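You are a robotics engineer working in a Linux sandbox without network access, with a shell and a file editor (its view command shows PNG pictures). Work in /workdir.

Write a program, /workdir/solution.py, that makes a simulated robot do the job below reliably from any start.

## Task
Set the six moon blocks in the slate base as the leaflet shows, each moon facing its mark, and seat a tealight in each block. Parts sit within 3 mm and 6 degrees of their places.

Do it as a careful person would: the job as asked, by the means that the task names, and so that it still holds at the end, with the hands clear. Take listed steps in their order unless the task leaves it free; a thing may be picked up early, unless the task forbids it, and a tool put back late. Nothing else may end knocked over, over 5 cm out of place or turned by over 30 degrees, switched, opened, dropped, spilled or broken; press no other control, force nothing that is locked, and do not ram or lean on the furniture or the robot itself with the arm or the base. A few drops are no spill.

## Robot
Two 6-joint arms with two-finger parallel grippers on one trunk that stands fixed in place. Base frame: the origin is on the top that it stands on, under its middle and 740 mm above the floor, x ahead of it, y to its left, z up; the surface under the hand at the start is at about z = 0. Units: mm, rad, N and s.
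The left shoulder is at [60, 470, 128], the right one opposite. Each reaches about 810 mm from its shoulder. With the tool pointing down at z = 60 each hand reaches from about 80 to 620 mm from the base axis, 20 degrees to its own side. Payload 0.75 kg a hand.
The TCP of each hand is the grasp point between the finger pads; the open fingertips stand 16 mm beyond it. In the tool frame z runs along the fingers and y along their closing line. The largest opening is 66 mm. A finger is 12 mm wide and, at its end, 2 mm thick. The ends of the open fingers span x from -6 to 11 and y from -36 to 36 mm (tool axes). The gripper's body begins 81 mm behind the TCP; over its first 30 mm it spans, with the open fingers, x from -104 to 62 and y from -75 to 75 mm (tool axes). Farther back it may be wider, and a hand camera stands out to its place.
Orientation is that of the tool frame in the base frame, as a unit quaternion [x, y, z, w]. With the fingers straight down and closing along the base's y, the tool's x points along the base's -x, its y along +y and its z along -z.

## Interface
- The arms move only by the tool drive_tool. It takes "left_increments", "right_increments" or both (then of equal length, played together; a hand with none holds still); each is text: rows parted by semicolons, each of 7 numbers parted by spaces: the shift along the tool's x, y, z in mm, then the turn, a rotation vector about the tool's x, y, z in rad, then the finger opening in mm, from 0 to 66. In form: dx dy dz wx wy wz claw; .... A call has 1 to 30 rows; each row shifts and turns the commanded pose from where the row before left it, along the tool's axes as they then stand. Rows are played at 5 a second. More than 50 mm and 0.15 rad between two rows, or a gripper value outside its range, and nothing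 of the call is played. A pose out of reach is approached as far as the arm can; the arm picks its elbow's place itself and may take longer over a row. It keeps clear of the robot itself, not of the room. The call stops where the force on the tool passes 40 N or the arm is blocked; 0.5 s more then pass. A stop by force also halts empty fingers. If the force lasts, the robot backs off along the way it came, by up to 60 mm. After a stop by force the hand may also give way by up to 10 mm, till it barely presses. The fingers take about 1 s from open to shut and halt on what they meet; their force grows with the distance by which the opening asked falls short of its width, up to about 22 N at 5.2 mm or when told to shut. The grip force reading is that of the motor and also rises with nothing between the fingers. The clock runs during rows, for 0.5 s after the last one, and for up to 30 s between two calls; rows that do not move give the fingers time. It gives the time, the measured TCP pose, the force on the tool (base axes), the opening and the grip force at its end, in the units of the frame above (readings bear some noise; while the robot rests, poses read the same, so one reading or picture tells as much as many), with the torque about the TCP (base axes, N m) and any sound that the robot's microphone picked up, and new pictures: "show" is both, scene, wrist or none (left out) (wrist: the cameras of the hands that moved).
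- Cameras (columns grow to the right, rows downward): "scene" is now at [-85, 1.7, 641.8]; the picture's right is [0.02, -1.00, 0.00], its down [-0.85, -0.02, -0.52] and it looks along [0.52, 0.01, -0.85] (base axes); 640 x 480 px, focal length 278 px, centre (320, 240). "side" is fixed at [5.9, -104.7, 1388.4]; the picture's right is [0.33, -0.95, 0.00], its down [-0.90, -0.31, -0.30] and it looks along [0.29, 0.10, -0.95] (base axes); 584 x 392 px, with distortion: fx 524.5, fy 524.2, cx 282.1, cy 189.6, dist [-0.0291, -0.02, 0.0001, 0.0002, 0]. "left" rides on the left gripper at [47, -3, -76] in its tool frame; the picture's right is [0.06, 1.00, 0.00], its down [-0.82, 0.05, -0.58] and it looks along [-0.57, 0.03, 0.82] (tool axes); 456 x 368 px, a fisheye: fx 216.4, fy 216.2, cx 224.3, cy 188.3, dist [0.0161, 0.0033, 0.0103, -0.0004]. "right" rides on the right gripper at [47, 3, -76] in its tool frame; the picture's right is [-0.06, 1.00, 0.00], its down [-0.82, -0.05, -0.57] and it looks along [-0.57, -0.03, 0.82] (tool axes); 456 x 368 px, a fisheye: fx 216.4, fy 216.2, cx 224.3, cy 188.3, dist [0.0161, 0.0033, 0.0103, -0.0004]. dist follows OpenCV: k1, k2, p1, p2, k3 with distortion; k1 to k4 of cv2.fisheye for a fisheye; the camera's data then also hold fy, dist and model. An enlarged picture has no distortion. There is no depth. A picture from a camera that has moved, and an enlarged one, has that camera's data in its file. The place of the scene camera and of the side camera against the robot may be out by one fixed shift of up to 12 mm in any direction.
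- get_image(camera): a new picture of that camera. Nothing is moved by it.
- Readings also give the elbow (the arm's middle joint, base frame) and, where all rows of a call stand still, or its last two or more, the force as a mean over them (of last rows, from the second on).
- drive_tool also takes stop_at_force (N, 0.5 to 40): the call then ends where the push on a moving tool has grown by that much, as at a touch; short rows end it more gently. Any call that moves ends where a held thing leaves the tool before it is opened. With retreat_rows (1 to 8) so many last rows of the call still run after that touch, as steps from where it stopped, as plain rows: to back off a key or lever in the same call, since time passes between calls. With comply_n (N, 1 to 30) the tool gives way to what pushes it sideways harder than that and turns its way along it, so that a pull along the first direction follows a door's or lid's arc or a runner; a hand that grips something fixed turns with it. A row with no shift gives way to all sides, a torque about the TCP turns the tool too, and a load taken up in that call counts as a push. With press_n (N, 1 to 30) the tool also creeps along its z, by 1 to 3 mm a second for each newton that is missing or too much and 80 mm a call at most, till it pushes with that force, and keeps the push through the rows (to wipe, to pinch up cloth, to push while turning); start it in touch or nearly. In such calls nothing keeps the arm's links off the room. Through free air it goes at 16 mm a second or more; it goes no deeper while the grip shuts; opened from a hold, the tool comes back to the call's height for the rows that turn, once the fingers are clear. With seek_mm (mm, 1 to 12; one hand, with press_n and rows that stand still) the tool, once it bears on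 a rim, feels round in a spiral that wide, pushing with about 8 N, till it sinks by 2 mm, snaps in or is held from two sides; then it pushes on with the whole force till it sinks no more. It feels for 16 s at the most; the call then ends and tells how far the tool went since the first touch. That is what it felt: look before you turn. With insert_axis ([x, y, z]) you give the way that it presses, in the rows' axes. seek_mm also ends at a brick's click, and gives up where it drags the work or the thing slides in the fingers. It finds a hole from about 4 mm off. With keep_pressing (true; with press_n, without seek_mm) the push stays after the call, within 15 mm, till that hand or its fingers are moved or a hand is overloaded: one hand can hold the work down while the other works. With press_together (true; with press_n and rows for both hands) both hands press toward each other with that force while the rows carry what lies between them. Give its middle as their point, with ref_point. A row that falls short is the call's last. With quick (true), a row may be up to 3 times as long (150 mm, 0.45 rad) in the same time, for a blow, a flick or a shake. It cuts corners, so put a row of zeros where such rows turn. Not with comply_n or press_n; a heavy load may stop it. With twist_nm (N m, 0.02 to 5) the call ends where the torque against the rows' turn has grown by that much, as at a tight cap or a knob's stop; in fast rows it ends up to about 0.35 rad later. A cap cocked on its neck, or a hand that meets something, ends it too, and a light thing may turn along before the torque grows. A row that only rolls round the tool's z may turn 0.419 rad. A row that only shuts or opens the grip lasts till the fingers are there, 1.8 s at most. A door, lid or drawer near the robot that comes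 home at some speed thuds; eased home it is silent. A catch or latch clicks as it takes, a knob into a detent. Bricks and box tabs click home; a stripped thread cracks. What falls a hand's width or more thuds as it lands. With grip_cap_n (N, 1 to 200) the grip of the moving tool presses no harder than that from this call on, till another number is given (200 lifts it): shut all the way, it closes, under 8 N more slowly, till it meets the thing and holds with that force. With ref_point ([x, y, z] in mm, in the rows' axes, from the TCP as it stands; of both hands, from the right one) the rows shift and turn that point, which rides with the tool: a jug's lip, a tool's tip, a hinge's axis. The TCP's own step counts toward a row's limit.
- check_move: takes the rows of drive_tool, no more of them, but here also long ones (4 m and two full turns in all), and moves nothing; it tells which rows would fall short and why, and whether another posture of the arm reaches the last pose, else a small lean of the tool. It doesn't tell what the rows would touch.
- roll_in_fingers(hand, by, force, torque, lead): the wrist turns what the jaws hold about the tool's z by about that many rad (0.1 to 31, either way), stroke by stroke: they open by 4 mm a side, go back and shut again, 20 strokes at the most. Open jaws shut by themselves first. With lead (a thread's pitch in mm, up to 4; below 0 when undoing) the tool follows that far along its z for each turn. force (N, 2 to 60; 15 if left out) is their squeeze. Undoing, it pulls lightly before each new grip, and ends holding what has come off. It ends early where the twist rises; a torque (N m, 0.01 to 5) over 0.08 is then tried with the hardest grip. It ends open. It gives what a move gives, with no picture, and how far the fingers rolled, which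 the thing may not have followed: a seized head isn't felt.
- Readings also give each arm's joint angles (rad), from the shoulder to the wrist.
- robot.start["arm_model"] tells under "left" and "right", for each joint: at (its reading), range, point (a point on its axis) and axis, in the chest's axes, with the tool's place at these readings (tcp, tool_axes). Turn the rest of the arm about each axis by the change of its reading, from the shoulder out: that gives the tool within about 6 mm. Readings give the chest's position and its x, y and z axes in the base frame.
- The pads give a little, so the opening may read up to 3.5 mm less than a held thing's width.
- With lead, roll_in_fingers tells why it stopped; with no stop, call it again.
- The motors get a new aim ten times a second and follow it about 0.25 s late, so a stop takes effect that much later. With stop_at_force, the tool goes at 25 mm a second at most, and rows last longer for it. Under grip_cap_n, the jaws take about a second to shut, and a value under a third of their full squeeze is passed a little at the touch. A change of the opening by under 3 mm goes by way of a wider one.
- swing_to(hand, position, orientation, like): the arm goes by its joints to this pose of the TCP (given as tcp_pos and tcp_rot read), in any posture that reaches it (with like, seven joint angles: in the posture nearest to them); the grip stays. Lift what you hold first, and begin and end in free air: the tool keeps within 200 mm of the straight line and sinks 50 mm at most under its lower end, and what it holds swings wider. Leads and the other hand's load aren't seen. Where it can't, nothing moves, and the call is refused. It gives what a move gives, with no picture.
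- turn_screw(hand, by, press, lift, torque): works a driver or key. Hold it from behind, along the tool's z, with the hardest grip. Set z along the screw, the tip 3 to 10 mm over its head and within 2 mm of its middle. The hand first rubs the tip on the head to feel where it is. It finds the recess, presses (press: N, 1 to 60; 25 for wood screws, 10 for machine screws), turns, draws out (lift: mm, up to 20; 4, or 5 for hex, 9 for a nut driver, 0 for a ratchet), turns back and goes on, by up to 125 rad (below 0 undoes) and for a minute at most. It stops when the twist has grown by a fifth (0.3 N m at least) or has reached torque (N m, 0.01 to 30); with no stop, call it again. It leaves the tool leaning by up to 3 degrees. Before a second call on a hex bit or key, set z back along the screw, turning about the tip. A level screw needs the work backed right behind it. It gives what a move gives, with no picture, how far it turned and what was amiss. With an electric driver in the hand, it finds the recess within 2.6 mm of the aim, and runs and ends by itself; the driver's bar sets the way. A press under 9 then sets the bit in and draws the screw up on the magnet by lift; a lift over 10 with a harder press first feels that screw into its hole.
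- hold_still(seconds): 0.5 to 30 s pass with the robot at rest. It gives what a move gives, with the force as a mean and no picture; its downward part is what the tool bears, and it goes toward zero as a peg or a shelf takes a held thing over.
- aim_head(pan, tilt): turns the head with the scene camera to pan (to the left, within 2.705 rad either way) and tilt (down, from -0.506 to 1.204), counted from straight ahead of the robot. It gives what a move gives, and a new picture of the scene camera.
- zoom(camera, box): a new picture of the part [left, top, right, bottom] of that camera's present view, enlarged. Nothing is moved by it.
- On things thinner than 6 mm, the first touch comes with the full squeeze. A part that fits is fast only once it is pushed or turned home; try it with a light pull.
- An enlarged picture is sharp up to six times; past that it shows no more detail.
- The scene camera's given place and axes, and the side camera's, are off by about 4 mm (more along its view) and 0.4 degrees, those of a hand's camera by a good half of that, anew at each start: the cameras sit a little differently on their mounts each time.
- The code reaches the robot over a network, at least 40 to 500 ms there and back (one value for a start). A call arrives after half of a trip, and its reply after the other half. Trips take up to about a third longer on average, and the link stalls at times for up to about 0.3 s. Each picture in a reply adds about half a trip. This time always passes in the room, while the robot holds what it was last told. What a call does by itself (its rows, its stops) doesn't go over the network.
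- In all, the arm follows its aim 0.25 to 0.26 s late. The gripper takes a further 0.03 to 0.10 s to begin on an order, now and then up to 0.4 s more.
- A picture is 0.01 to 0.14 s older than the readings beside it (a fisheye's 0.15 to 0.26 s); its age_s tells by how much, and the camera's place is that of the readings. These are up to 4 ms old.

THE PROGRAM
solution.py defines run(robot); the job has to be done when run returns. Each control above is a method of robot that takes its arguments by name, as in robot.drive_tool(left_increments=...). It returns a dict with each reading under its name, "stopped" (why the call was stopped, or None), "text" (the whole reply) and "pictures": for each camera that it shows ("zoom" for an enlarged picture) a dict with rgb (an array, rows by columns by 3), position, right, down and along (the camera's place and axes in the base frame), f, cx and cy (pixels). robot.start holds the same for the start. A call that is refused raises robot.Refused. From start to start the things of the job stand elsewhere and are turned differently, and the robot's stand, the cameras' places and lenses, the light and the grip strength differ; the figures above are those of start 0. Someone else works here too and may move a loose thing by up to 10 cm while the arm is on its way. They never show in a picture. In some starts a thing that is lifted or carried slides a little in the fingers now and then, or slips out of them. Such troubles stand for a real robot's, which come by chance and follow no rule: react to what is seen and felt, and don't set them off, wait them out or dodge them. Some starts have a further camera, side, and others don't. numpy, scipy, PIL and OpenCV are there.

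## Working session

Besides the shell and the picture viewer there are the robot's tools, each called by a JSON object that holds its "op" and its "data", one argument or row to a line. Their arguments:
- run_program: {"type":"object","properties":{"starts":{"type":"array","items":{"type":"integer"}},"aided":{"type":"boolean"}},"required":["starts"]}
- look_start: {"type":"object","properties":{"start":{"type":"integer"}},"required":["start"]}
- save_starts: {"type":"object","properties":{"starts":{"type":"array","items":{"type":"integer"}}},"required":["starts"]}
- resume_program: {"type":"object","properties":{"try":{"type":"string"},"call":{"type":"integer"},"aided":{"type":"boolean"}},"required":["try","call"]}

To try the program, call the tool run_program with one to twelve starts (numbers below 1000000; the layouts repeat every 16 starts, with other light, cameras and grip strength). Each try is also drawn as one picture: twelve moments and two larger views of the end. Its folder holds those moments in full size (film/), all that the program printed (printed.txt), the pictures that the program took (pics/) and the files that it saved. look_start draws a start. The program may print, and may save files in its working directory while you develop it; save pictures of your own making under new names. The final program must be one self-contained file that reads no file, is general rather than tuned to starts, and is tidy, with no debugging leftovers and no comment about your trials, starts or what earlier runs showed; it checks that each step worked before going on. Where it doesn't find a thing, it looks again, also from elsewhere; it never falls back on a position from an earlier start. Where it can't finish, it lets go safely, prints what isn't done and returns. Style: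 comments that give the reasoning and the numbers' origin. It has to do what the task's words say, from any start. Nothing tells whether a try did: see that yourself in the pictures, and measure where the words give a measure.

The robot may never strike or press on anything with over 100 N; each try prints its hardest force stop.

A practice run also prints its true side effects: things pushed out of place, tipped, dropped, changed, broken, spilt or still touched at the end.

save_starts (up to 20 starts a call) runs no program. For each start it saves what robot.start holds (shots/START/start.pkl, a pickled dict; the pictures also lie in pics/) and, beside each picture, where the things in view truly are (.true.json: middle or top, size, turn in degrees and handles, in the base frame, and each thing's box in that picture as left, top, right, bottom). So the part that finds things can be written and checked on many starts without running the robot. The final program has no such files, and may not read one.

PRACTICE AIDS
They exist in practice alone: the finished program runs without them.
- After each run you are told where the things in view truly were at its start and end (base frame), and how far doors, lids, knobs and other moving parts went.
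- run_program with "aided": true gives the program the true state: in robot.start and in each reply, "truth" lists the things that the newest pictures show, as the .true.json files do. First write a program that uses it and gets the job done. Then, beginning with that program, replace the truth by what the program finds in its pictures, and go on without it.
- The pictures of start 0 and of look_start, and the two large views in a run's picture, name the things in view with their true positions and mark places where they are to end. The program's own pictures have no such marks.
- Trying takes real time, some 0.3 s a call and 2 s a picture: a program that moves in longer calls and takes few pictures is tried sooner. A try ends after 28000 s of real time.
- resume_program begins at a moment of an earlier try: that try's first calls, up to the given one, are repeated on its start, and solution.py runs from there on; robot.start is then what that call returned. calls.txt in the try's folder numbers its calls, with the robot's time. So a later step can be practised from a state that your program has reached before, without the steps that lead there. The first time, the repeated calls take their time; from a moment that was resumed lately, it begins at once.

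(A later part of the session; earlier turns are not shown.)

```bash
cd /workdir; ls; wc -l src/*; cat dev/build.py; cat src/p0_head.py src/p1_geom.py
```

```text
dev
pics
runs
shots
solution.py
src
start0
   49 src/p0_head.py
  256 src/p1_geom.py
  243 src/p2_vision.py
  332 src/p3_table.py
  147 src/p4_arm.py
  307 src/p5_hand.py
   92 src/p6_plan.py
  257 src/p7_job.py
 1683 total
import glob,sys,re
parts=sorted(glob.glob('/workdir/src/p*.py'))
src=''.join(open(p).read() for p in parts).rstrip()+'\n'
open('/workdir/dev/core.py','w').write(src)
if len(sys.argv)>1:
    if sys.argv[1]=='final':
        src=re.sub(r'(?m)^ *note\(".*\)\n','',src); assert 'note(' not in src
        compile(src,'solution.py','exec'); open('/workdir/solution.py','w').write(src)
    else: open('/workdir/solution.py','w').write(src+'\n\n'+open(sys.argv[1]).read())
print(len(src.splitlines()),'lines')
"""Set six moon blocks in the slate base and seat a tealight in each.

The parts have about 1 mm of play in their places, while the arms' readings are out by up
to a centimetre and several degrees. So everything is measured with the cameras, by fitting
the parts' known outlines to the pictures:

* the scene camera maps the table and checks every step afterwards;
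* a hand's camera tells where that hand truly is in this map, and how it holds its part.

One arm works at a time while the other is parked. A part that no arm can take straight to
its place, or a block whose moon has not been seen yet, is first set down on a free spot.
Units are mm and rad. Poses are 4x4 matrices; most functions also take stacks of them.
"""
import collections
import contextlib
import functools
import itertools

import cv2
import numpy as np
from scipy.optimize import linear_sum_assignment
from scipy.spatial import ConvexHull
from scipy.spatial.transform import Rotation

# The parts, as measured in enlarged pictures. A part's frame stands under its middle, z up.
# The base's x runs along the pockets; its marks, and a block's moon, are on the -y side.
BASE_SIZE = (400.0, 90.0, 16.0)
POCKETS = [((k - 2.5) * 64.0, 7.0) for k in range(6)]
POCKET_SIDE, POCKET_DEPTH = 54.0, 8.0
MARK_Y, MARK_RADIUS = -32.5, 10.0
BLOCK_SIDE, BLOCK_BEVEL = 52.0, 1.0
RECESS_RADIUS, RECESS_DEPTH = 20.1, 8.0
MOON_RADIUS, MOON_RISE = 16.0, 4.0          # the moon's middle is 4 mm above half height
TEALIGHT_RADIUS, TEALIGHT_HEIGHT = 19.0, 18.0
WAX_RADIUS, WAX_HEIGHT = 18.4, 17.0
LEAFLET_SIZE, LEAFLET_LEAN = (420.0, 297.0), np.radians(28)
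# The leaflet's order: the fuller the moon, the taller its block. Name, height, lit width.
PHASES = [("thin crescent", 46.0, 4.5), ("wide crescent", 52.0, 10.5), ("half moon", 58.0, 16.0),
          ("gibbous moon", 64.0, 21.5), ("nearly full moon", 70.0, 26.5), ("full moon", 76.0, 32.0)]


class Trouble(Exception):
    """A step did not work out; the job goes on from a fresh look at the table."""


class GivingUp(Exception):
    """Nothing is left to try."""


# ---------------------------------------------------------------- poses

def pose(R=np.eye(3), t=(0.0, 0.0, 0.0)):
    R, t = np.asarray(R, float), np.asarray(t, float)
    T = np.zeros(np.broadcast_shapes(R.shape[:-2], t.shape[:-1]) + (4, 4))
    T[..., :3, :3], T[..., :3, 3], T[..., 3, 3] = R, t, 1.0
    return T


def inv(T):
    R = np.swapaxes(T[..., :3, :3], -1, -2)
    return pose(R, -(R @ T[..., :3, 3:])[..., 0])


def twist(v):
    """The pose of a shift v[:3] and a rotation vector v[3:]."""
    v = np.asarray(v, float)
    if v.ndim == 1:
        return pose(cv2.Rodrigues(v[3:])[0], v[:3])
    return pose(Rotation.from_rotvec(v[:, 3:]).as_matrix(), v[:, :3])


def untwist(T):
    return np.concatenate([T[..., :3, 3], Rotation.from_matrix(T[..., :3, :3]).as_rotvec()], -1)


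def shift(x=0.0, y=0.0, z=0.0):
    return pose(t=np.stack(np.broadcast_arrays(x, y, z), -1))


def turn(axis, angle):
    """The turn by an angle about axis 0, 1 or 2."""
    angle = np.asarray(angle, float)
    T = np.tile(np.eye(4), angle.shape + (1, 1))
    i, j = (axis + 1) % 3, (axis + 2) % 3
    T[..., i, i] = T[..., j, j] = np.cos(angle)
    T[..., j, i], T[..., i, j] = np.sin(angle), -np.sin(angle)
    return T


def flat(x, y, yaw, z=0.0):
    return shift(x, y, z) @ turn(2, yaw)


def slid(T, v):
    """T moved over the table by v[:2] and turned by v[2] about the vertical through it."""
    v = np.asarray(v, float)
    return flat(T[0, 3] + v[..., 0], T[1, 3] + v[..., 1], v[..., 2]) @ shift(-T[0, 3], -T[1, 3]) @ T


def apply(T, points):
    return np.asarray(points, float) @ np.swapaxes(T[..., :3, :3], -1, -2) + (
        T[..., None, :3, 3] if T.ndim > 2 else T[:3, 3])


def yaw_of(T):
    return np.arctan2(T[..., 1, 0], T[..., 0, 0])


def lean_of(T):
    return np.arccos(np.clip(T[..., 2, 2], -1, 1))


def wrapped(angle):
    return (angle + np.pi) % (2 * np.pi) - np.pi


def norm(v):
    return np.sqrt(np.einsum("...i,...i", v, v))


def unit(v):
    return v / np.maximum(norm(v), 1e-9)[..., None]


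def grid(*axes):
    return np.stack(np.meshgrid(*axes, indexing="ij"), -1).reshape(-1, len(axes)).astype(float)


# ---------------------------------------------------------------- shapes
# An outline is a table of edge samples: point (3), direction (3) and what the picture shows
# to the left of that direction, as against the right. These three also name the colours.
BRIGHT, DARK, WOOD = range(3)


def line(a, b, left, step):
    a, b = np.asarray(a, float), np.asarray(b, float)
    n = max(3, int(norm(b - a) / step))
    along = (np.arange(n) + 1) / (n + 1)
    return np.c_[a + np.outer(along, b - a), np.tile(unit(b - a), (n, 1)), np.full(n, left)]


def circle(radius, z, left, n, sense=1):
    a = np.arange(n) * 2 * np.pi / n
    c, s = np.cos(a), np.sin(a)
    return np.c_[radius * c, radius * s, np.full(n, z), -sense * s, sense * c, 0 * a, np.full(n, left)]


class Solid:
    """A convex body, given by its corners."""
    vagueness = 0.0                         # by how many mm the edges in a picture may differ from its outline

    def __init__(self, corners):
        self.corners = np.asarray(corners, float)
        self.planes = np.unique(ConvexHull(self.corners).equations.round(6), axis=0)

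    def hull_points(self):
        """The corners, and the points halfway between any two."""
        return np.unique((self.corners[:, None] + self.corners).reshape(-1, 3) / 2, axis=0)

    def hides(self, eye, points, grown):
        """Which points lie in or behind the body, grown by so much, as seen from the eye."""
        start = self.planes[:, :3] @ eye + self.planes[:, 3] - grown
        rate = (points - eye) @ self.planes[:, :3].T
        crossing = -start / np.where(np.abs(rate) < 1e-9, 1e-9, rate)
        enter = np.where(rate < 0, crossing, 0.0).max(1)
        leave = np.where(rate >= 0, crossing, 1.0).min(1)
        return np.maximum(enter, 0.0) < np.minimum(leave, 1.0)


class Box(Solid):
    bevel = 0.0

    def __init__(self, x, y, z):
        self.half, self.middle, self.height = np.array([x, y, z]) / 2, np.array([0, 0, z / 2]), z
        super().__init__(self.middle + self.half * grid([-1, 1], [-1, 1], [-1, 1]))

    def distance(self, points):
        out = np.abs(points - self.middle) - self.half
        return norm(np.maximum(out, 0)) + np.minimum(out.max(-1), 0)

    def faces_seen(self, eye):
        """The normals of the faces turned to the eye."""
        return [n for n in np.r_[np.eye(3), -np.eye(3)] if n @ (eye - self.middle) > abs(n @ self.half)]

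    def outline(self, eye, up, step):
        """The silhouette, and the creases beside the face that the light falls on."""
        seen, parts = self.faces_seen(eye), [np.zeros((0, 7))]
        core = self.half - self.bevel
        for n, m in itertools.product(seen, np.r_[np.eye(3), -np.eye(3)]):
            if n @ m:
                continue
            along, middle = np.cross(n, m), self.middle + core * (n + m)
            if not any(m @ other > 0 for other in seen):
                left, out = self.colour, unit(np.cross(along, eye - middle))
            elif (n - m) @ up > 0.5:
                left, out = BRIGHT, unit(n + m)
            else:
                continue
            middle = middle + self.bevel * out
            parts.append(line(middle - core * along, middle + core * along, left, step))
        return np.vstack(parts)

    def skin(self, eye):
        """Points on the faces in view, where the picture should show the part's colour."""
        inner = grid(*[[-0.6, 0.0, 0.6]] * 3)
        return np.vstack([self.middle + self.half * (inner[inner @ n == 0] + n) for n in self.faces_seen(eye)])


class BlockShape(Box):
    colour, bevel, step, width = WOOD, BLOCK_BEVEL, 4.0, BLOCK_SIDE

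    def __init__(self, phase):
        self.phase = phase
        self.name = PHASES[phase][0] + " block"
        super().__init__(BLOCK_SIDE, BLOCK_SIDE, PHASES[phase][1])

    def outline(self, eye, up, step):
        edges = super().outline(eye, up, step)
        if eye[2] < self.height + 0.2 * norm(eye):
            return edges
        return np.vstack([edges, circle(RECESS_RADIUS, self.height, BRIGHT, int(120 / step), -1)])


class BaseShape(Box):
    colour, step, name, width = DARK, 6.0, "slate base", BASE_SIZE[1]

    def __init__(self):
        super().__init__(*BASE_SIZE)

    def outline(self, eye, up, step):
        rim = np.array([[-1, -1], [-1, 1], [1, 1], [1, -1], [-1, -1]]) * POCKET_SIDE / 2
        return np.vstack([super().outline(eye, up, step)] + [
            line([*(a + pocket), self.height], [*(b + pocket), self.height], BRIGHT, step)
            for pocket in POCKETS for a, b in zip(rim, rim[1:])])

    def skin(self, eye):
        return grid(np.linspace(-194, 194, 7), [-40, -10, 15, 40], [self.height])


class TealightShape(Solid):
    colour, step, name, height = BRIGHT, 3.0, "tealight", TEALIGHT_HEIGHT
    width, vagueness = 2 * TEALIGHT_RADIUS, 0.9         # the cup's rim is easily taken for the wax's edge
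    middle = np.array([0, 0, TEALIGHT_HEIGHT / 2])

    def __init__(self):
        super().__init__(np.vstack([circle(TEALIGHT_RADIUS, z, 0, 12)[:, :3] for z in (0, self.height)]))

    def distance(self, points):
        out = np.stack([norm(points[..., :2]) - TEALIGHT_RADIUS,
                        np.abs(points[..., 2] - self.height / 2) - self.height / 2], -1)
        return norm(np.maximum(out, 0)) + np.minimum(out.max(-1), 0)

    def outline(self, eye, up, step):
        """The wax's edge only, as the cup mirrors its surroundings. The near rim hides some."""
        edges = circle(WAX_RADIUS, WAX_HEIGHT, BRIGHT, int(120 / step))
        edges[edges[:, :2] @ eye[:2] > WAX_RADIUS ** 2, 2] = self.height
        return edges if eye[2] > self.height else edges[:0]

    def skin(self, eye):
        return np.vstack([circle(r, WAX_HEIGHT, 0, 8)[:, :3] for r in (6, 14)])


class LeafletShape(Solid):
    """The leaning board and the stand behind it; its frame is at the board's foot."""
    colour, step, name = BRIGHT, 12.0, "leaflet"

    def __init__(self):
        self.slope = np.array([0, np.sin(LEAFLET_LEAN), np.cos(LEAFLET_LEAN)])
        self.side, self.top = np.array([LEAFLET_SIZE[0] / 2, 0, 0]), LEAFLET_SIZE[1] * self.slope
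        self.height, self.middle = self.top[2], self.top / 2
        super().__init__([s * self.side + p for s in (-1, 1)
                          for p in (np.zeros(3), self.top, self.top + [0, 50, 0], [0, 190, 0])])

    def distance(self, points):
        return (points @ self.planes[:, :3].T + self.planes[:, 3]).max(-1)

    def outline(self, eye, up, step):
        frame = [-self.side, self.side, self.side + self.top, self.top - self.side, -self.side]
        return np.vstack([line(a, b, BRIGHT, step) for a, b in zip(frame, frame[1:])])

    def skin(self, eye):
        return grid(np.linspace(-0.9, 0.9, 7), [0.04, 0.2, 0.5]) @ [self.side, self.top]


@functools.lru_cache(maxsize=8)
class FingerShape(Solid):
    """A finger in the tool's frame. Its edges' slopes are from the hand camera's pictures."""
    step = 2.0

    def __init__(self, side, opening):
        self.side = side
        corners = np.array([[5, 0, 16], [-5, 0, 16], [5, 1.8, 16], [-5, 1.8, 16], [10.8, 17, -14],
                            [-15, 2.9, -14], [10.8, 2.9, -14], [20, 45, -45], [-15, 45, -45],
                            [20, 45, -81], [-25, 45, -81], [20, 5, -81], [-25, 5, -81]], float)
        super().__init__((corners + [0, opening / 2, 0]) * [1, side, 1])

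    def outline(self, eye, up, step):
        pairs = [(4, 2), (0, 1), (1, 5)]
        return np.vstack([line(*self.corners[list(pair[::self.side])], DARK, step) for pair in pairs])


BLOCKS, TEALIGHT = [BlockShape(k) for k in range(6)], TealightShape()
BASE, LEAFLET = BaseShape(), LeafletShape()
```

```bash
cd /workdir; cat src/p2_vision.py
```

```text
# ---------------------------------------------------------------- fitting shapes to pictures
# A "scene" is a list of (shape, pose in the camera's frame); its members hide each other.

class View:
    """An undistorted picture. Colours are judged against the mat's, which cancels the light."""

    def __init__(self, picture, mat=None):
        axes = np.c_[picture["right"], picture["down"], picture["along"]]
        self.given = pose(Rotation.from_matrix(axes).as_matrix(), picture["position"])
        self.f, self.centre = picture["f"], np.array([picture["cx"], picture["cy"]]) - 0.5
        self.size = np.array(picture["rgb"].shape[1::-1])
        rgb = cv2.GaussianBlur(picture["rgb"].astype(np.float32), (0, 0), 0.8)
        if mat is None:
            table = apply(inv(self.given), grid(range(100, 450, 15), range(-400, 400, 15), [0]))
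            seen = sample(rgb, self.pixels(table[self.shows(table)]))
            mat = np.median(seen[seen[:, 1] > 0.7 * np.percentile(seen[:, 1], 80)], axis=0)
        self.mat, self.rgb = mat, rgb / mat
        grey = self.rgb.mean(2)
        self.channels = np.dstack([grey, -grey, self.rgb[..., 0] - self.rgb[..., 1]])
        # Against the mat, wood is 1.8 times as red as green, wax 1.7 and paper 1.5 times as
        # bright, slate half as bright. The ramps lie between these and the mat's own 1.
        green = self.rgb[..., 1]
        wood = np.clip((self.rgb[..., 0] / (green + 0.05) - 1.2) / 0.2, 0, 1)
        self.colours = np.dstack([np.clip((green - 1.2) / 0.2, 0, 1) * (1 - wood),
                                  np.clip((0.8 - green) / 0.15, 0, 1) * (1 - wood), wood]).astype(np.float16)

    def pixels(self, points):
        return points[..., :2] / np.maximum(points[..., 2:], 1.0) * self.f + self.centre

    def shows(self, points):
        at = self.pixels(points)
        return (points[..., 2] > 10) & (at > 3).all(-1) & (at < self.size - 4).all(-1)

    def onto_plane(self, camera, pixels, z):
        """Where the rays through these pixels meet the level z."""
        rays = np.c_[(pixels - self.centre) / self.f, np.ones(len(pixels))] @ camera[:3, :3].T
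        return camera[:3, 3] + rays * ((z - camera[2, 3]) / np.minimum(rays[:, 2], -1e-3))[:, None]

    def across(self, points, directions):
        """The samples' pixels, and unit vectors that point to their right-hand side."""
        at = self.pixels(points)
        along = unit(self.pixels(points + 0.1 * directions) - at)
        return at, np.stack([-along[..., 1], along[..., 0]], -1)

    def match(self, poses, edges, blur):
        """How well an outline lies on the picture's edges in each of many poses, -1 to 1."""
        at, right = self.across(apply(poses, edges[:, :3]), edges[:, 3:6] @ poses[:, :3, :3].transpose(0, 2, 1))
        u, v = np.moveaxis(np.clip(np.rint(at), 0, self.size - 1).astype(int), -1, 0)
        down, along = (slope[v, u, edges[:, 6].astype(int)] for slope in slopes(self, blur))
        return np.tanh(-(along * right[..., 0] + down * right[..., 1]) * blur / 0.06).mean(1)

    def fill(self, poses, skin, colour):
        """The share of a skin's points that show the colour, in each of many poses."""
        at = np.clip(np.rint(self.pixels(apply(poses, skin))), 0, self.size - 1).astype(int)
        return self.colours[at[..., 1], at[..., 0], colour].mean(-1, dtype=float)

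    def edges_near(self, T, edges, reach, innermost=False):
        """For each sample the likeliest or the innermost clear edge within reach: pixel, normal, weight."""
        at, right = self.across(apply(T, edges[:, :3]), edges[:, 3:6] @ T[:3, :3].T)
        steps, rows = np.arange(-reach - 1, reach + 1.01, 0.5), np.arange(len(edges))
        profile = sum(sample(self.channels, (at + side * right[:, ::-1] * [1, -1])[:, None]
                             + steps[:, None] * right[:, None]) for side in (-1.2, 0, 1.2)) / 3
        profile = profile[rows, :, edges[:, 6].astype(int)]
        drop = profile[:, :-2] - profile[:, 2:]
        before, here, after, steps = drop[:, :-2], drop[:, 1:-1], drop[:, 2:], steps[2:-2]
        peaks = np.where((here >= before) & (here > after), here, 0)
        if innermost:
            best = np.argmax(np.clip(peaks, 0, 0.035) * (1 - steps / reach / 4), 1)
        else:
            best = np.argmax(np.sqrt(np.maximum(peaks, 0)) * np.exp(-0.5 * (steps / reach) ** 2), 1)
        a, b, c = before[rows, best], here[rows, best], after[rows, best]
        offset = steps[best] + np.clip(0.25 * (a - c) / np.minimum(a - 2 * b + c, -1e-9), -0.5, 0.5)
        # Grain makes slopes of about 0.01 a pixel, a real edge 0.05 or more.
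        return at + right * offset[:, None], right, np.clip((peaks[rows, best] - 0.012) / 0.03, 0, 1)


@functools.lru_cache(maxsize=6)
def slopes(view, blur):
    """The blurred channels' slopes downward and to the right; at the picture's border they are 0."""
    channels = cv2.GaussianBlur(view.channels, (0, 0), blur)
    both = [cv2.Sobel(channels, -1, dx, 1 - dx, ksize=1, scale=0.5) for dx in (0, 1)]
    for slope in both:
        slope[[0, -1]] = slope[:, [0, -1]] = 0
    return both


def in_batches(function, guesses, *rest):
    """Scores a few hundred guesses at a time, which keeps the arrays small."""
    return np.concatenate([function(batch, *rest) for batch in np.array_split(guesses, 1 + len(guesses) // 200)])


def sample(image, pixels):
    at = pixels.reshape(len(pixels), -1, 2).astype(np.float32)
    values = cv2.remap(image, at[..., 0], at[..., 1], cv2.INTER_LINEAR, borderMode=cv2.BORDER_REPLICATE)
    return values.reshape(pixels.shape[:-1] + image.shape[2:])


def in_sight(view, scene, k, points):
    """Which of these points of the scene's k-th member the picture shows."""
    points = apply(scene[k][1], points)
    seen = view.shows(points)
    for j, (shape, T) in enumerate(scene):
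        if j != k and seen.any():
            back = inv(T)
            seen[seen] = ~shape.hides(back[:3, 3], apply(back, points[seen]), 0.7)
    return seen


def outline_in(view, scene, k, up):
    """The visible edge samples of the k-th member, no denser than one in 4 pixels."""
    shape, T = scene[k]
    eye = inv(T)[:3, 3]
    edges = shape.outline(eye, up @ T[:3, :3], max(shape.step, 4 * norm(eye) / view.f))
    return edges[in_sight(view, scene, k, edges[:, :3])] if len(edges) else edges


class Fit:
    """Adjusts unknowns until the outlines lie on the pictures' edges.

    scenes(x) gives, for each picture, (view, camera pose, [(shape, pose)], members to fit).
    The unknowns are expected about 0 within `spread`; the search begins at `start` and
    narrows through `reaches` (pixels). Afterwards `seen` and `found` count, for each picture
    and member, the samples in view and those that have an edge within 1.2 pixels, or
    within the shape's vagueness.
    """

    def __init__(self, scenes, spread, reaches, start=None):
        self.scenes, spread = scenes, np.asarray(spread, float)
        self.x = np.zeros(len(spread)) if start is None else np.array(start, float)
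        self.seen, self.found = {}, {}
        for reach in reaches:
            self.marks = self.find_edges(reach)
            if not self.marks:
                return
            strength, slack = (np.concatenate([mark[k] for mark in self.marks.values()]) for k in (3, 4))
            miss = self.misses(self.x)
            slope = np.array([self.misses(self.x + 1e-4 * d) - miss for d in np.diag(spread)]).T / 1e-4
            step = np.zeros(len(spread))
            for _ in range(4):
                # Samples far off their edge have found some other edge, and count little.
                weight = strength / (1 + ((miss + slope @ step) / np.maximum(slack, max(0.7, reach / 3))) ** 2) ** 2
                normal = slope.T @ (slope * weight[:, None]) + np.eye(len(spread))
                step = -np.linalg.solve(normal, slope.T @ (weight * miss) + self.x / spread)
            self.x = self.x + step * spread
        good = iter((np.abs(self.misses(self.x)) < np.maximum(slack, 1.2)) & (strength > 0))
        for key, (edges, *_) in self.marks.items():
            self.seen[key], self.found[key] = len(edges), sum(itertools.islice(good, len(edges)))

    def find_edges(self, reach):
        marks = {}
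        for n, (view, camera, members, wanted) in enumerate(self.scenes(self.x)):
            back = inv(camera)
            scene = [(shape, back @ T) for shape, T in members]
            for k in wanted:
                (shape, T), edges = scene[k], outline_in(view, scene, k, camera[2, :3])
                slack = shape.vagueness * view.f / norm(T[:3, 3])
                if len(edges):
                    found = view.edges_near(T, edges, max(reach, round(slack + 0.5)), innermost=slack > 0)
                    marks[n, k] = (edges, *found, np.full(len(edges), slack))
        return marks

    def misses(self, x):
        scenes, out = self.scenes(x), []
        backs = [inv(camera) for _, camera, _, _ in scenes]
        for (n, k), (edges, at, right, *_) in self.marks.items():
            view, _, members, _ = scenes[n]
            out.append(((view.pixels(apply(backs[n] @ members[k][1], edges[:, :3])) - at) * right).sum(1))
        return np.concatenate(out)

    def support(self, *members, unseen=None):
        """The share of these members' visible outlines that was found, or `unseen` if too little shows."""
        keys = [key for key in self.seen if key[1] in members]
        seen = sum(self.seen[key] for key in keys)
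        return sum(self.found[key] for key in keys) / seen if seen >= 10 else unseen


def narrow(score, guesses, blurs, rng):
    """Random search: keeps the best guesses and draws new ones about them, ever sharper."""
    spread = guesses.std(0) * 1.5 * len(guesses) ** (-1 / guesses.shape[1])
    for blur in blurs:
        marks = score(guesses, blur)
        best = guesses[np.argsort(-marks)[:25]]
        guesses = np.vstack([best, np.repeat(best, 20, 0) + spread * rng.standard_normal((500, len(spread)))])
        spread = spread * 0.6
    return best[0], marks.max()


def search(view, camera, shape, rest, spots, yaws, rng):
    """The best pose for a shape that rests so, from guesses of its middle and its turn."""
    back, middle = inv(camera), apply(rest, shape.middle)
    rest = shift(-middle[0], -middle[1]) @ rest
    guesses = np.c_[spots[:, :2], yaws]
    eye = inv(back @ flat(*np.median(guesses, 0)) @ rest)[:3, 3]
    edges, skin = shape.outline(eye, rest[2, :3], 2 * shape.step), shape.skin(eye)
    if not len(edges):
        return flat(*guesses[0]) @ rest, -1.0

    def score(guesses, blur):
        poses = back @ flat(*guesses.T) @ rest
        marks = in_batches(view.fill, poses, skin, shape.colour)
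        likely = np.argsort(-marks)[:1000]
        marks[likely] += 1 + 2 * in_batches(view.match, poses[likely], edges, blur)
        return marks

    blur = max(1.0, round(0.6 * shape.step * view.f / norm(eye)))
    best, mark = narrow(score, guesses, (2 * blur, 1.5 * blur, blur, blur, max(1.0, blur / 2)), rng)
    return flat(*best) @ rest, mark


def moon_evidence(view, scene, k, up):
    """For each side of a block, from -y on round z: up to 1 if it shows the moon, to -1 if not."""
    (shape, T), evidence = scene[k], np.zeros(4)
    edges = outline_in(view, scene, k, up)
    if len(edges) < 15:
        return evidence
    # A side that seems plain counts only if the block truly is where the map has it, to a millimetre.
    slack = max(1.5, view.f / norm(T[:3, 3]))
    at, _, strength = view.edges_near(T, edges, int(slack) + 2)
    if np.mean((norm(at - view.pixels(apply(T, edges[:, :3]))) < slack) & (strength > 0)) < 0.65:
        return evidence
    # Every moon is lit along its disc's right rim. That strip is compared with the wood just outside.
    lit = PHASES[shape.phase][2]
    rise, part = grid(np.linspace(-0.55, 0.55, 9), [0.35, 0.5, 0.65]).T
    patch = np.c_[(MOON_RADIUS - part * min(lit, 9)) * np.sqrt(1 - rise ** 2), rise * MOON_RADIUS]
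    plain = np.c_[MOON_RADIUS * np.sqrt(1 - rise ** 2) + 4.5, patch[:, 1]]
    spots = np.vstack([plain] + [patch + [aside, 0] for aside in (-1.5, 0, 1.5)])
    spots = np.insert(spots + [0, shape.height / 2 + MOON_RISE], 1, -BLOCK_SIDE / 2, 1)
    for side in range(4):
        face = turn(2, side * np.pi / 2)
        eye = inv(T @ face)[:3, 3] - spots[0]
        sharpness = min(lit, 16) * view.f * -eye[1] / norm(eye) ** 2      # the lit part's width in pixels
        points = apply(face, spots)
        seen = in_sight(view, scene, k, points).reshape(4, -1).all(0)
        if -eye[1] < 0.2 * norm(eye) or sharpness < 2.5 or seen.mean() < 0.5:
            continue
        red, green, blue = np.moveaxis(sample(view.rgb, view.pixels(apply(T, points))).reshape(4, -1, 3)[:, seen], 2, 0)
        if np.median(red[0] / (green[0] + 0.05)) > 1.3:
            # A shadow darkens the wood as much as a moon does, but changes its share of green by under
            # 6 %, a moon by over 20 %. Blur can wipe out a narrow moon, so then its lack tells little.
            wood, *moon = green / (red + blue + 0.02)
            sign = np.clip((1 - np.median(moon / wood, 1).min() - 0.09) / 0.05, -1, 1)
            evidence[side] = sign * np.clip(sharpness / 4 if sign > 0 else sharpness / 3 - 1, 0, 1)
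    return evidence
```

```bash
cd /workdir; cat src/p3_table.py
```

```text
# ---------------------------------------------------------------- the map of the table

class Thing:
    def __init__(self, shape, T):
        self.shape, self.T = shape, T
        self.moon = np.zeros(4)             # for a block: the evidence for each side

    @property
    def middle(self):
        return apply(self.T, self.shape.middle)

    @property
    def top(self):
        return apply(self.T, self.shape.corners)[:, 2].max()

    @property
    def upright(self):
        return lean_of(self.T) < np.radians(8)

    def moon_side(self):
        """The side with the moon: seen to have it, or the only one not seen to be plain."""
        order = np.argsort(-self.moon)
        first, second = self.moon[order[:2]]
        return int(order[0]) if (first > 0.45 and second < 0.1) or (first > -0.1 and second < -0.45) else None


def seat(base, pocket):
    return base.T @ shift(*POCKETS[pocket], BASE.height - POCKET_DEPTH)


def recess(block):
    return block.T @ shift(z=block.shape.height - RECESS_DEPTH)


def along_sight(camera, point, z):
    """Where the camera's line of sight through a point meets the level z."""
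    eye = camera[:3, 3]
    return eye + (point - eye) * (z - eye[2]) / (point[2] - eye[2])


class Table:
    """What stands where. The map's frame is the scene camera's, levelled on the table."""

    def __init__(self, robot, shoulders):
        self.robot, self.shoulders = robot, shoulders
        self.rng = np.random.default_rng(0)
        self.correction, self.mat = np.eye(4), None
        self.things = []
        # The robot's own parts, as the scene camera shows them: the pole, its foot, the arms' feet.
        self.fixtures = [(Box(50, 50, 700), np.eye(4)), (Box(100, 100, 40), np.eye(4))] + [
            (Box(*size), shift(*shoulder[:2])) for shoulder in shoulders for size in ((140, 140, 190), (210, 210, 25))]

    def first(self, shape):
        return next((thing for thing in self.things if thing.shape is shape), None)

    @property
    def blocks(self):
        return [thing for thing in self.things if thing.shape in BLOCKS]

    @property
    def tealights(self):
        return [thing for thing in self.things if thing.shape is TEALIGHT]

    def members(self, *without):
        return [(thing.shape, thing.T) for thing in self.things if thing not in without]

    def missing(self):
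        return [shape for shape in [BASE] + BLOCKS if not self.first(shape)] + [TEALIGHT] * (6 - len(self.tealights))

    def within_reach(self, points):
        """Where a loose thing can lie: in an arm's reach, off the arms' feet and the pole."""
        away = np.min([norm(points[:, :2] - shoulder[:2]) for shoulder in self.shoulders], 0)
        return ((away > 125) & (away < 730) & (np.abs(points[:, 1]) < 590) & (points[:, 0] > -130)
                & (norm(points[:, :2]) > 55))

    def clearance(self, poses, points, *without):
        """For each pose, the least distance of these points from the things, the robot and the table."""
        points = apply(poses, points).astype(np.float32)
        # The table is known to a millimetre and fingers must work near it, so it counts for less.
        room = 3 * points[..., 2].min(-1)
        low, high = points.min(-2), points.max(-2)
        for shape, T in self.members(*without) + self.fixtures:
            corners = apply(T, shape.corners)
            near = (low < corners.max(0) + 40).all(-1) & (high > corners.min(0) - 40).all(-1)
            room[near] = np.minimum(room[near], shape.distance(apply(inv(T), points[near].reshape(-1, 3))).reshape(
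                -1, points.shape[-2]).min(-1))
        return np.minimum(room, 40)

    def free_spots(self, thing):
        """Poses in which a thing could be set down; first those that have room and suit both arms."""
        spots = grid(range(70, 520, 20), range(-400, 401, 20), [10])
        room = np.min([shape.distance(apply(inv(T), spots)) for shape, T in self.members(thing) + self.fixtures], 0)
        # Whichever way it is turned, a part stays at least 6 mm from the others.
        spare = room - norm(thing.shape.corners[:, :2]).max()
        order = np.argsort(np.abs(spots[:, 1]) + 0.3 * np.abs(spots[:, 0] - 200) + 0.1 * norm(spots - thing.middle)
                           + 5 * np.maximum(50 - spare, 0))
        return shift(*spots[order[spare[order] > 6], :2].T)

    def intruders(self, thing, T):
        """The loose things that take up some of the room that a thing needs at the pose T."""
        return [other for other in self.blocks + self.tealights if other is not thing and thing.shape.distance(
            apply(inv(T) @ other.T, other.shape.hull_points())).min() < -3 and not (
                other.shape in BLOCKS and norm(recess(other)[:3, 3] - T[:3, 3]) < 3)]

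    @contextlib.contextmanager
    def pretending(self, things):
        """For planning: the table as it would be with these things on it."""
        real, self.things = self.things, things
        try:
            yield
        finally:
            self.things = real

    # ---- scene camera

    def camera(self, view):
        return self.correction @ view.given

    def overview(self):
        self.whole = View(self.robot.get_image(camera="scene")["pictures"]["scene"], self.mat)
        self.mat = self.whole.mat
        return self.whole

    def closeup(self, points):
        """An enlarged picture that holds these points; past six times it would not be sharper."""
        at = self.whole.pixels(apply(inv(self.camera(self.whole)), points))
        size = self.whole.size
        half = size / 2 * np.clip(((np.ptp(at, axis=0) + 16) / size).max(), 1 / 6, 1)
        middle = np.clip((at.min(0) + at.max(0)) / 2, half, size - half)
        box = [int(round(value)) for value in np.r_[middle - half, middle + half]]
        return View(self.robot.zoom(camera="scene", box=box)["pictures"]["zoom"], self.mat)

    def read_moons(self, view, camera, extra=()):
        scene = [(shape, inv(camera) @ T) for shape, T in self.members() + list(extra)]
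        for k, thing in enumerate(self.things):
            if thing.shape in BLOCKS:
                evidence = moon_evidence(view, scene, k, camera[2, :3])
                thing.moon = np.where(np.abs(evidence) > 0.8 * np.abs(thing.moon), evidence, thing.moon)

    def refit(self, thing, view, camera, extra=(), loose=0.0):
        """Fits a thing's place on the level where it stands; gives its pose and the support.

        `loose` lets height and lean give by so many mm, for a camera that is not yet levelled.
        """
        others = self.members(thing) + list(extra)

        def place(x):
            return slid(thing.T, x[:3]) @ twist([0, 0, x[3], x[4], x[5], 0])

        reach = int(np.clip(4 * view.f / norm(thing.middle - camera[:3, 3]), 3, 9))
        fit = Fit(lambda x: [(view, camera, [(thing.shape, place(x))] + others, [0])],
                  [5, 5, 0.1, loose + 1e-3, loose / 700 + 1e-6, loose / 700 + 1e-6], (reach, reach, 3, 2))
        return place(fit.x), fit.support(0)

    def unexplained(self, view, camera, colour, level, extra):
        """Patches of a colour that no known thing accounts for, as pixels, the largest first."""
        mask = (view.colours[..., colour] > 0.5).astype(np.uint8)
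        for shape, T in self.members() + list(extra):
            corners = apply(inv(camera) @ T, shape.corners)
            if (corners[:, 2] > 5).all() and not (shape is BASE and colour == WOOD) and not (
                    shape in BLOCKS and colour == BRIGHT):
                hull = cv2.convexHull(np.rint(view.pixels(corners)).astype(np.int32))
                cv2.fillConvexPoly(mask, hull, 0)
                cv2.polylines(mask, [hull], True, 0, 3)
        outside = ~self.within_reach(view.onto_plane(camera, np.c_[columns, rows], level))
        mask[rows[outside], columns[outside]] = 0
        count, labels = cv2.connectedComponents(cv2.morphologyEx(mask, cv2.MORPH_OPEN, np.ones((3, 3), np.uint8)))
        return sorted((np.argwhere(labels == k)[:, ::-1] for k in range(1, count)), key=len, reverse=True)

    def stances(self, shape, camera, spot):
        """The ways in which a shape may rest on the line of sight through this spot."""
        levels = [0.0]
        for thing in self.things:
            if thing.shape is BASE or (thing.shape in BLOCKS and shape is TEALIGHT):
                above = along_sight(camera, spot, thing.top + shape.height / 2) - [0, 0, shape.height / 2]
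                if thing.shape.distance(apply(inv(thing.T), above)) < 20:
                    levels += [thing.top - POCKET_DEPTH, thing.top]
        return [shift(z=z) for z in levels]

    def has_room(self, thing):
        """Whether a thing could be where it seems: in a pocket, in a recess or outside the others."""
        points = apply(thing.T, thing.shape.hull_points())
        for other in self.things:
            if other.shape is BASE:
                hollows, width = [seat(other, pocket) for pocket in range(6)], POCKET_SIDE
            else:
                hollows, width = [recess(other)] * (other.shape in BLOCKS), 2 * RECESS_RADIUS
            inside = any(np.abs(apply(inv(T), thing.T[:3, 3])).max() < (width - thing.shape.width) / 2 + 2 for T in hollows)
            if not inside and other.shape.distance(apply(inv(other.T), points)).min() < -4:
                return False
        return True

    def identify(self, view, camera, patch, shapes, extra, loose):
        """Looks for one of these shapes at a patch of table points; gives a Thing or None."""
        tries, pixels = [], view.pixels(apply(inv(camera), patch))
        for shape in shapes:
            count = 20000 if shape is BASE else 3000
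            for rest in self.stances(shape, camera, patch.mean(0)):
                spots = view.onto_plane(camera, self.rng.choice(pixels, count), apply(rest, shape.middle)[2])
                spots += self.rng.normal(0, 8, spots.shape)
                # A block's outline repeats each quarter turn, the base's nearly each half turn.
                yaws = np.arctan2(*(spots[:, :2] - camera[:2, 3]).T[::-1]) + self.rng.uniform(0, np.pi / 2, count)
                if shape is BASE:
                    yaws = self.rng.uniform(-np.pi, 0, count)
                T, mark = search(view, camera, shape, rest, spots, yaws, self.rng)
                tries += [(mark, shape, T)] + [(mark, shape, T @ turn(2, np.pi))] * (shape is BASE)
        best, found = 0.7, None
        for _, shape, T in sorted(tries, key=lambda entry: -entry[0])[:5]:
            thing = Thing(shape, T)
            fitted, support = self.refit(thing, view, camera, extra, loose)
            spot = along_sight(camera, apply(fitted, shape.middle), thing.middle[2])
            thing.T = turn(2, yaw_of(fitted @ inv(T))) @ T
            thing.T[:2, 3] += (spot - thing.middle)[:2]
            skin = shape.skin((inv(thing.T) @ camera)[:3, 3])
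            note("identify", locals())
            if (support or 0) > best and view.fill(inv(camera) @ thing.T, skin, shape.colour) > 0.5 and self.has_room(thing):
                best, found = support, thing
        return found

    def discover(self, view, camera, enlarge, extra=(), loose=0.0):
        """Adds the missing things that a picture shows. Gives the pictures they were found in."""
        pictures = []
        for group, area in (([BASE], 8000), (BLOCKS, 500), ([TEALIGHT], 250)):
            level, refused = min(group[0].height / 2, 30), []
            while shapes := [shape for shape in group if shape in self.missing()]:
                patches = [view.onto_plane(camera, pixels, level)
                           for pixels in self.unexplained(view, camera, group[0].colour, level, extra)]
                patches = [patch for patch in patches
                           if len(patch) * (norm(patch.mean(0) - camera[:3, 3]) / view.f) ** 2 > area
                           and all(norm(patch.mean(0) - old) > 15 for old in refused)]
                if not patches or len(refused) > 5:
                    break
                close = self.closeup(patches[0]) if enlarge else view
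                eye = self.camera(close) if enlarge else camera
                thing = self.identify(close, eye, patches[0], shapes, extra, loose)
                if thing:
                    self.things.append(thing)
                    pictures.append((close, thing))
                else:
                    refused.append(patches[0].mean(0))
        return pictures

    def find_leaflet(self, view):
        """The leaflet stands beyond the work and faces the robot. The arms must keep off it."""
        self.things = [thing for thing in self.things if thing.shape is not LEAFLET]
        # The wall behind it is as white as its paper, so each band of distances is searched by itself.
        bands = [self.rng.uniform([x, -450, -2.1], [x + 100, 450, -1.05], (9000, 3)) for x in range(300, 900, 100)]
        tries = [search(view, self.camera(view), LEAFLET, np.eye(4), band, band[:, 2], self.rng) for band in bands]
        leaflet = Thing(LEAFLET, max(tries, key=lambda entry: entry[1])[0])
        leaflet.T, support = self.refit(leaflet, view, self.camera(view))
        if (support or 0) > 0.5:
            self.things.append(leaflet)

    def level(self, pictures):
        """Corrects the scene camera's height and lean so that the things have their true sizes."""
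        things, before = list(self.things), self.correction
        eye = shift(*self.camera(self.whole)[:3, 3])

        def correction(x):
            return eye @ twist([0, 0, x[0], x[1], x[2], 0]) @ inv(eye) @ before

        def scenes(x):
            members = [(thing.shape, slid(thing.T, v)) for thing, v in zip(things, x[3:].reshape(-1, 3))]
            return [(view, correction(x) @ view.given, members, [things.index(thing)])
                    for view, thing in pictures]

        fit = Fit(scenes, [10, 0.01, 0.01] + [20, 20, 0.1] * len(things), (9, 8, 6, 4, 3, 2, 2))
        self.correction = correction(fit.x)
        for thing, v in zip(things, fit.x[3:].reshape(-1, 3)):
            thing.T = slid(thing.T, v)

    def tell_apart(self, pictures):
        """Shares out the blocks' names by height, which needs a levelled camera.

        Seen from straight above, a step of 6 mm makes a block only 1 % larger. Heights come
        out right to about 1 mm then, all of them some 1.5 mm low.
        """
        found = [(view, thing) for view, thing in pictures if thing.shape in BLOCKS]
        costs, poses = np.zeros((len(found), len(BLOCKS))), {}
        for (k, (view, thing)), shape in itertools.product(enumerate(found), BLOCKS):
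            camera, level = self.camera(view), thing.T[2, 3]
            top = along_sight(camera, apply(thing.T, [0, 0, thing.shape.height]), level + shape.height)
            poses[k, shape.phase] = flat(*top[:2], yaw_of(thing.T), level)
            with self.pretending([other for other in self.things if other is not thing]):
                T, support = self.refit(Thing(shape, poses[k, shape.phase]), view, camera, loose=10.0)
            costs[k, shape.phase] = min(((T[2, 3] + 1.5 - level) / 10) ** 2, 1) - (support or 0)
        note("apart", dict(costs=costs))
        for k, phase in zip(*linear_sum_assignment(costs)):
            found[k][1].shape, found[k][1].T = BLOCKS[phase], poses[k, phase]

    def first_survey(self):
        # At this tilt the picture reaches from behind the pole to the leaflet's top.
        self.robot.aim_head(pan=0.0, tilt=1.0)
        view, pictures = self.overview(), []
        self.find_leaflet(view)
        for _ in range(2):
            pictures += self.discover(view, self.camera(view), True, loose=10.0)
            self.level(pictures)
            self.tell_apart(pictures)
        self.find_leaflet(view)
        for close, _ in pictures:
            self.read_moons(close, self.camera(close))

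    def survey(self, *doubtful):
        """Checks every thing against new pictures, and finds those that are elsewhere now."""
        view, pictures, base = self.overview(), [], self.first(BASE)
        camera = self.camera(view)
        if not self.first(LEAFLET):
            self.find_leaflet(view)
        if base:
            pictures.append(self.closeup(np.vstack([apply(shift(z=z) @ base.T, BASE.corners) for z in (0, 80)])))
        for thing in [thing for thing in self.things if thing.shape is not LEAFLET]:
            on_base = base and BASE.distance(apply(inv(base.T), thing.middle * [1, 1, 0])) < 1
            picture = pictures[0] if on_base else view
            T, support = self.refit(thing, picture, self.camera(picture))
            moved = norm(apply(T, thing.shape.corners) - apply(thing.T, thing.shape.corners)).max()
            note("check", locals())
            if thing in doubtful or (support is not None and (support < 0.7 or moved > 3)):
                pictures.append(self.closeup(apply(thing.T, thing.shape.corners)))
                T, support = self.refit(thing, pictures[-1], self.camera(pictures[-1]))
                note("closeup", locals())
            elif not on_base:
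                continue
            if support is not None and support > 0.65:
                thing.T = T
            elif support is not None:
                self.things.remove(thing)
        for picture in pictures + [picture for picture, _ in self.discover(view, camera, True)]:
            self.read_moons(picture, self.camera(picture))
```

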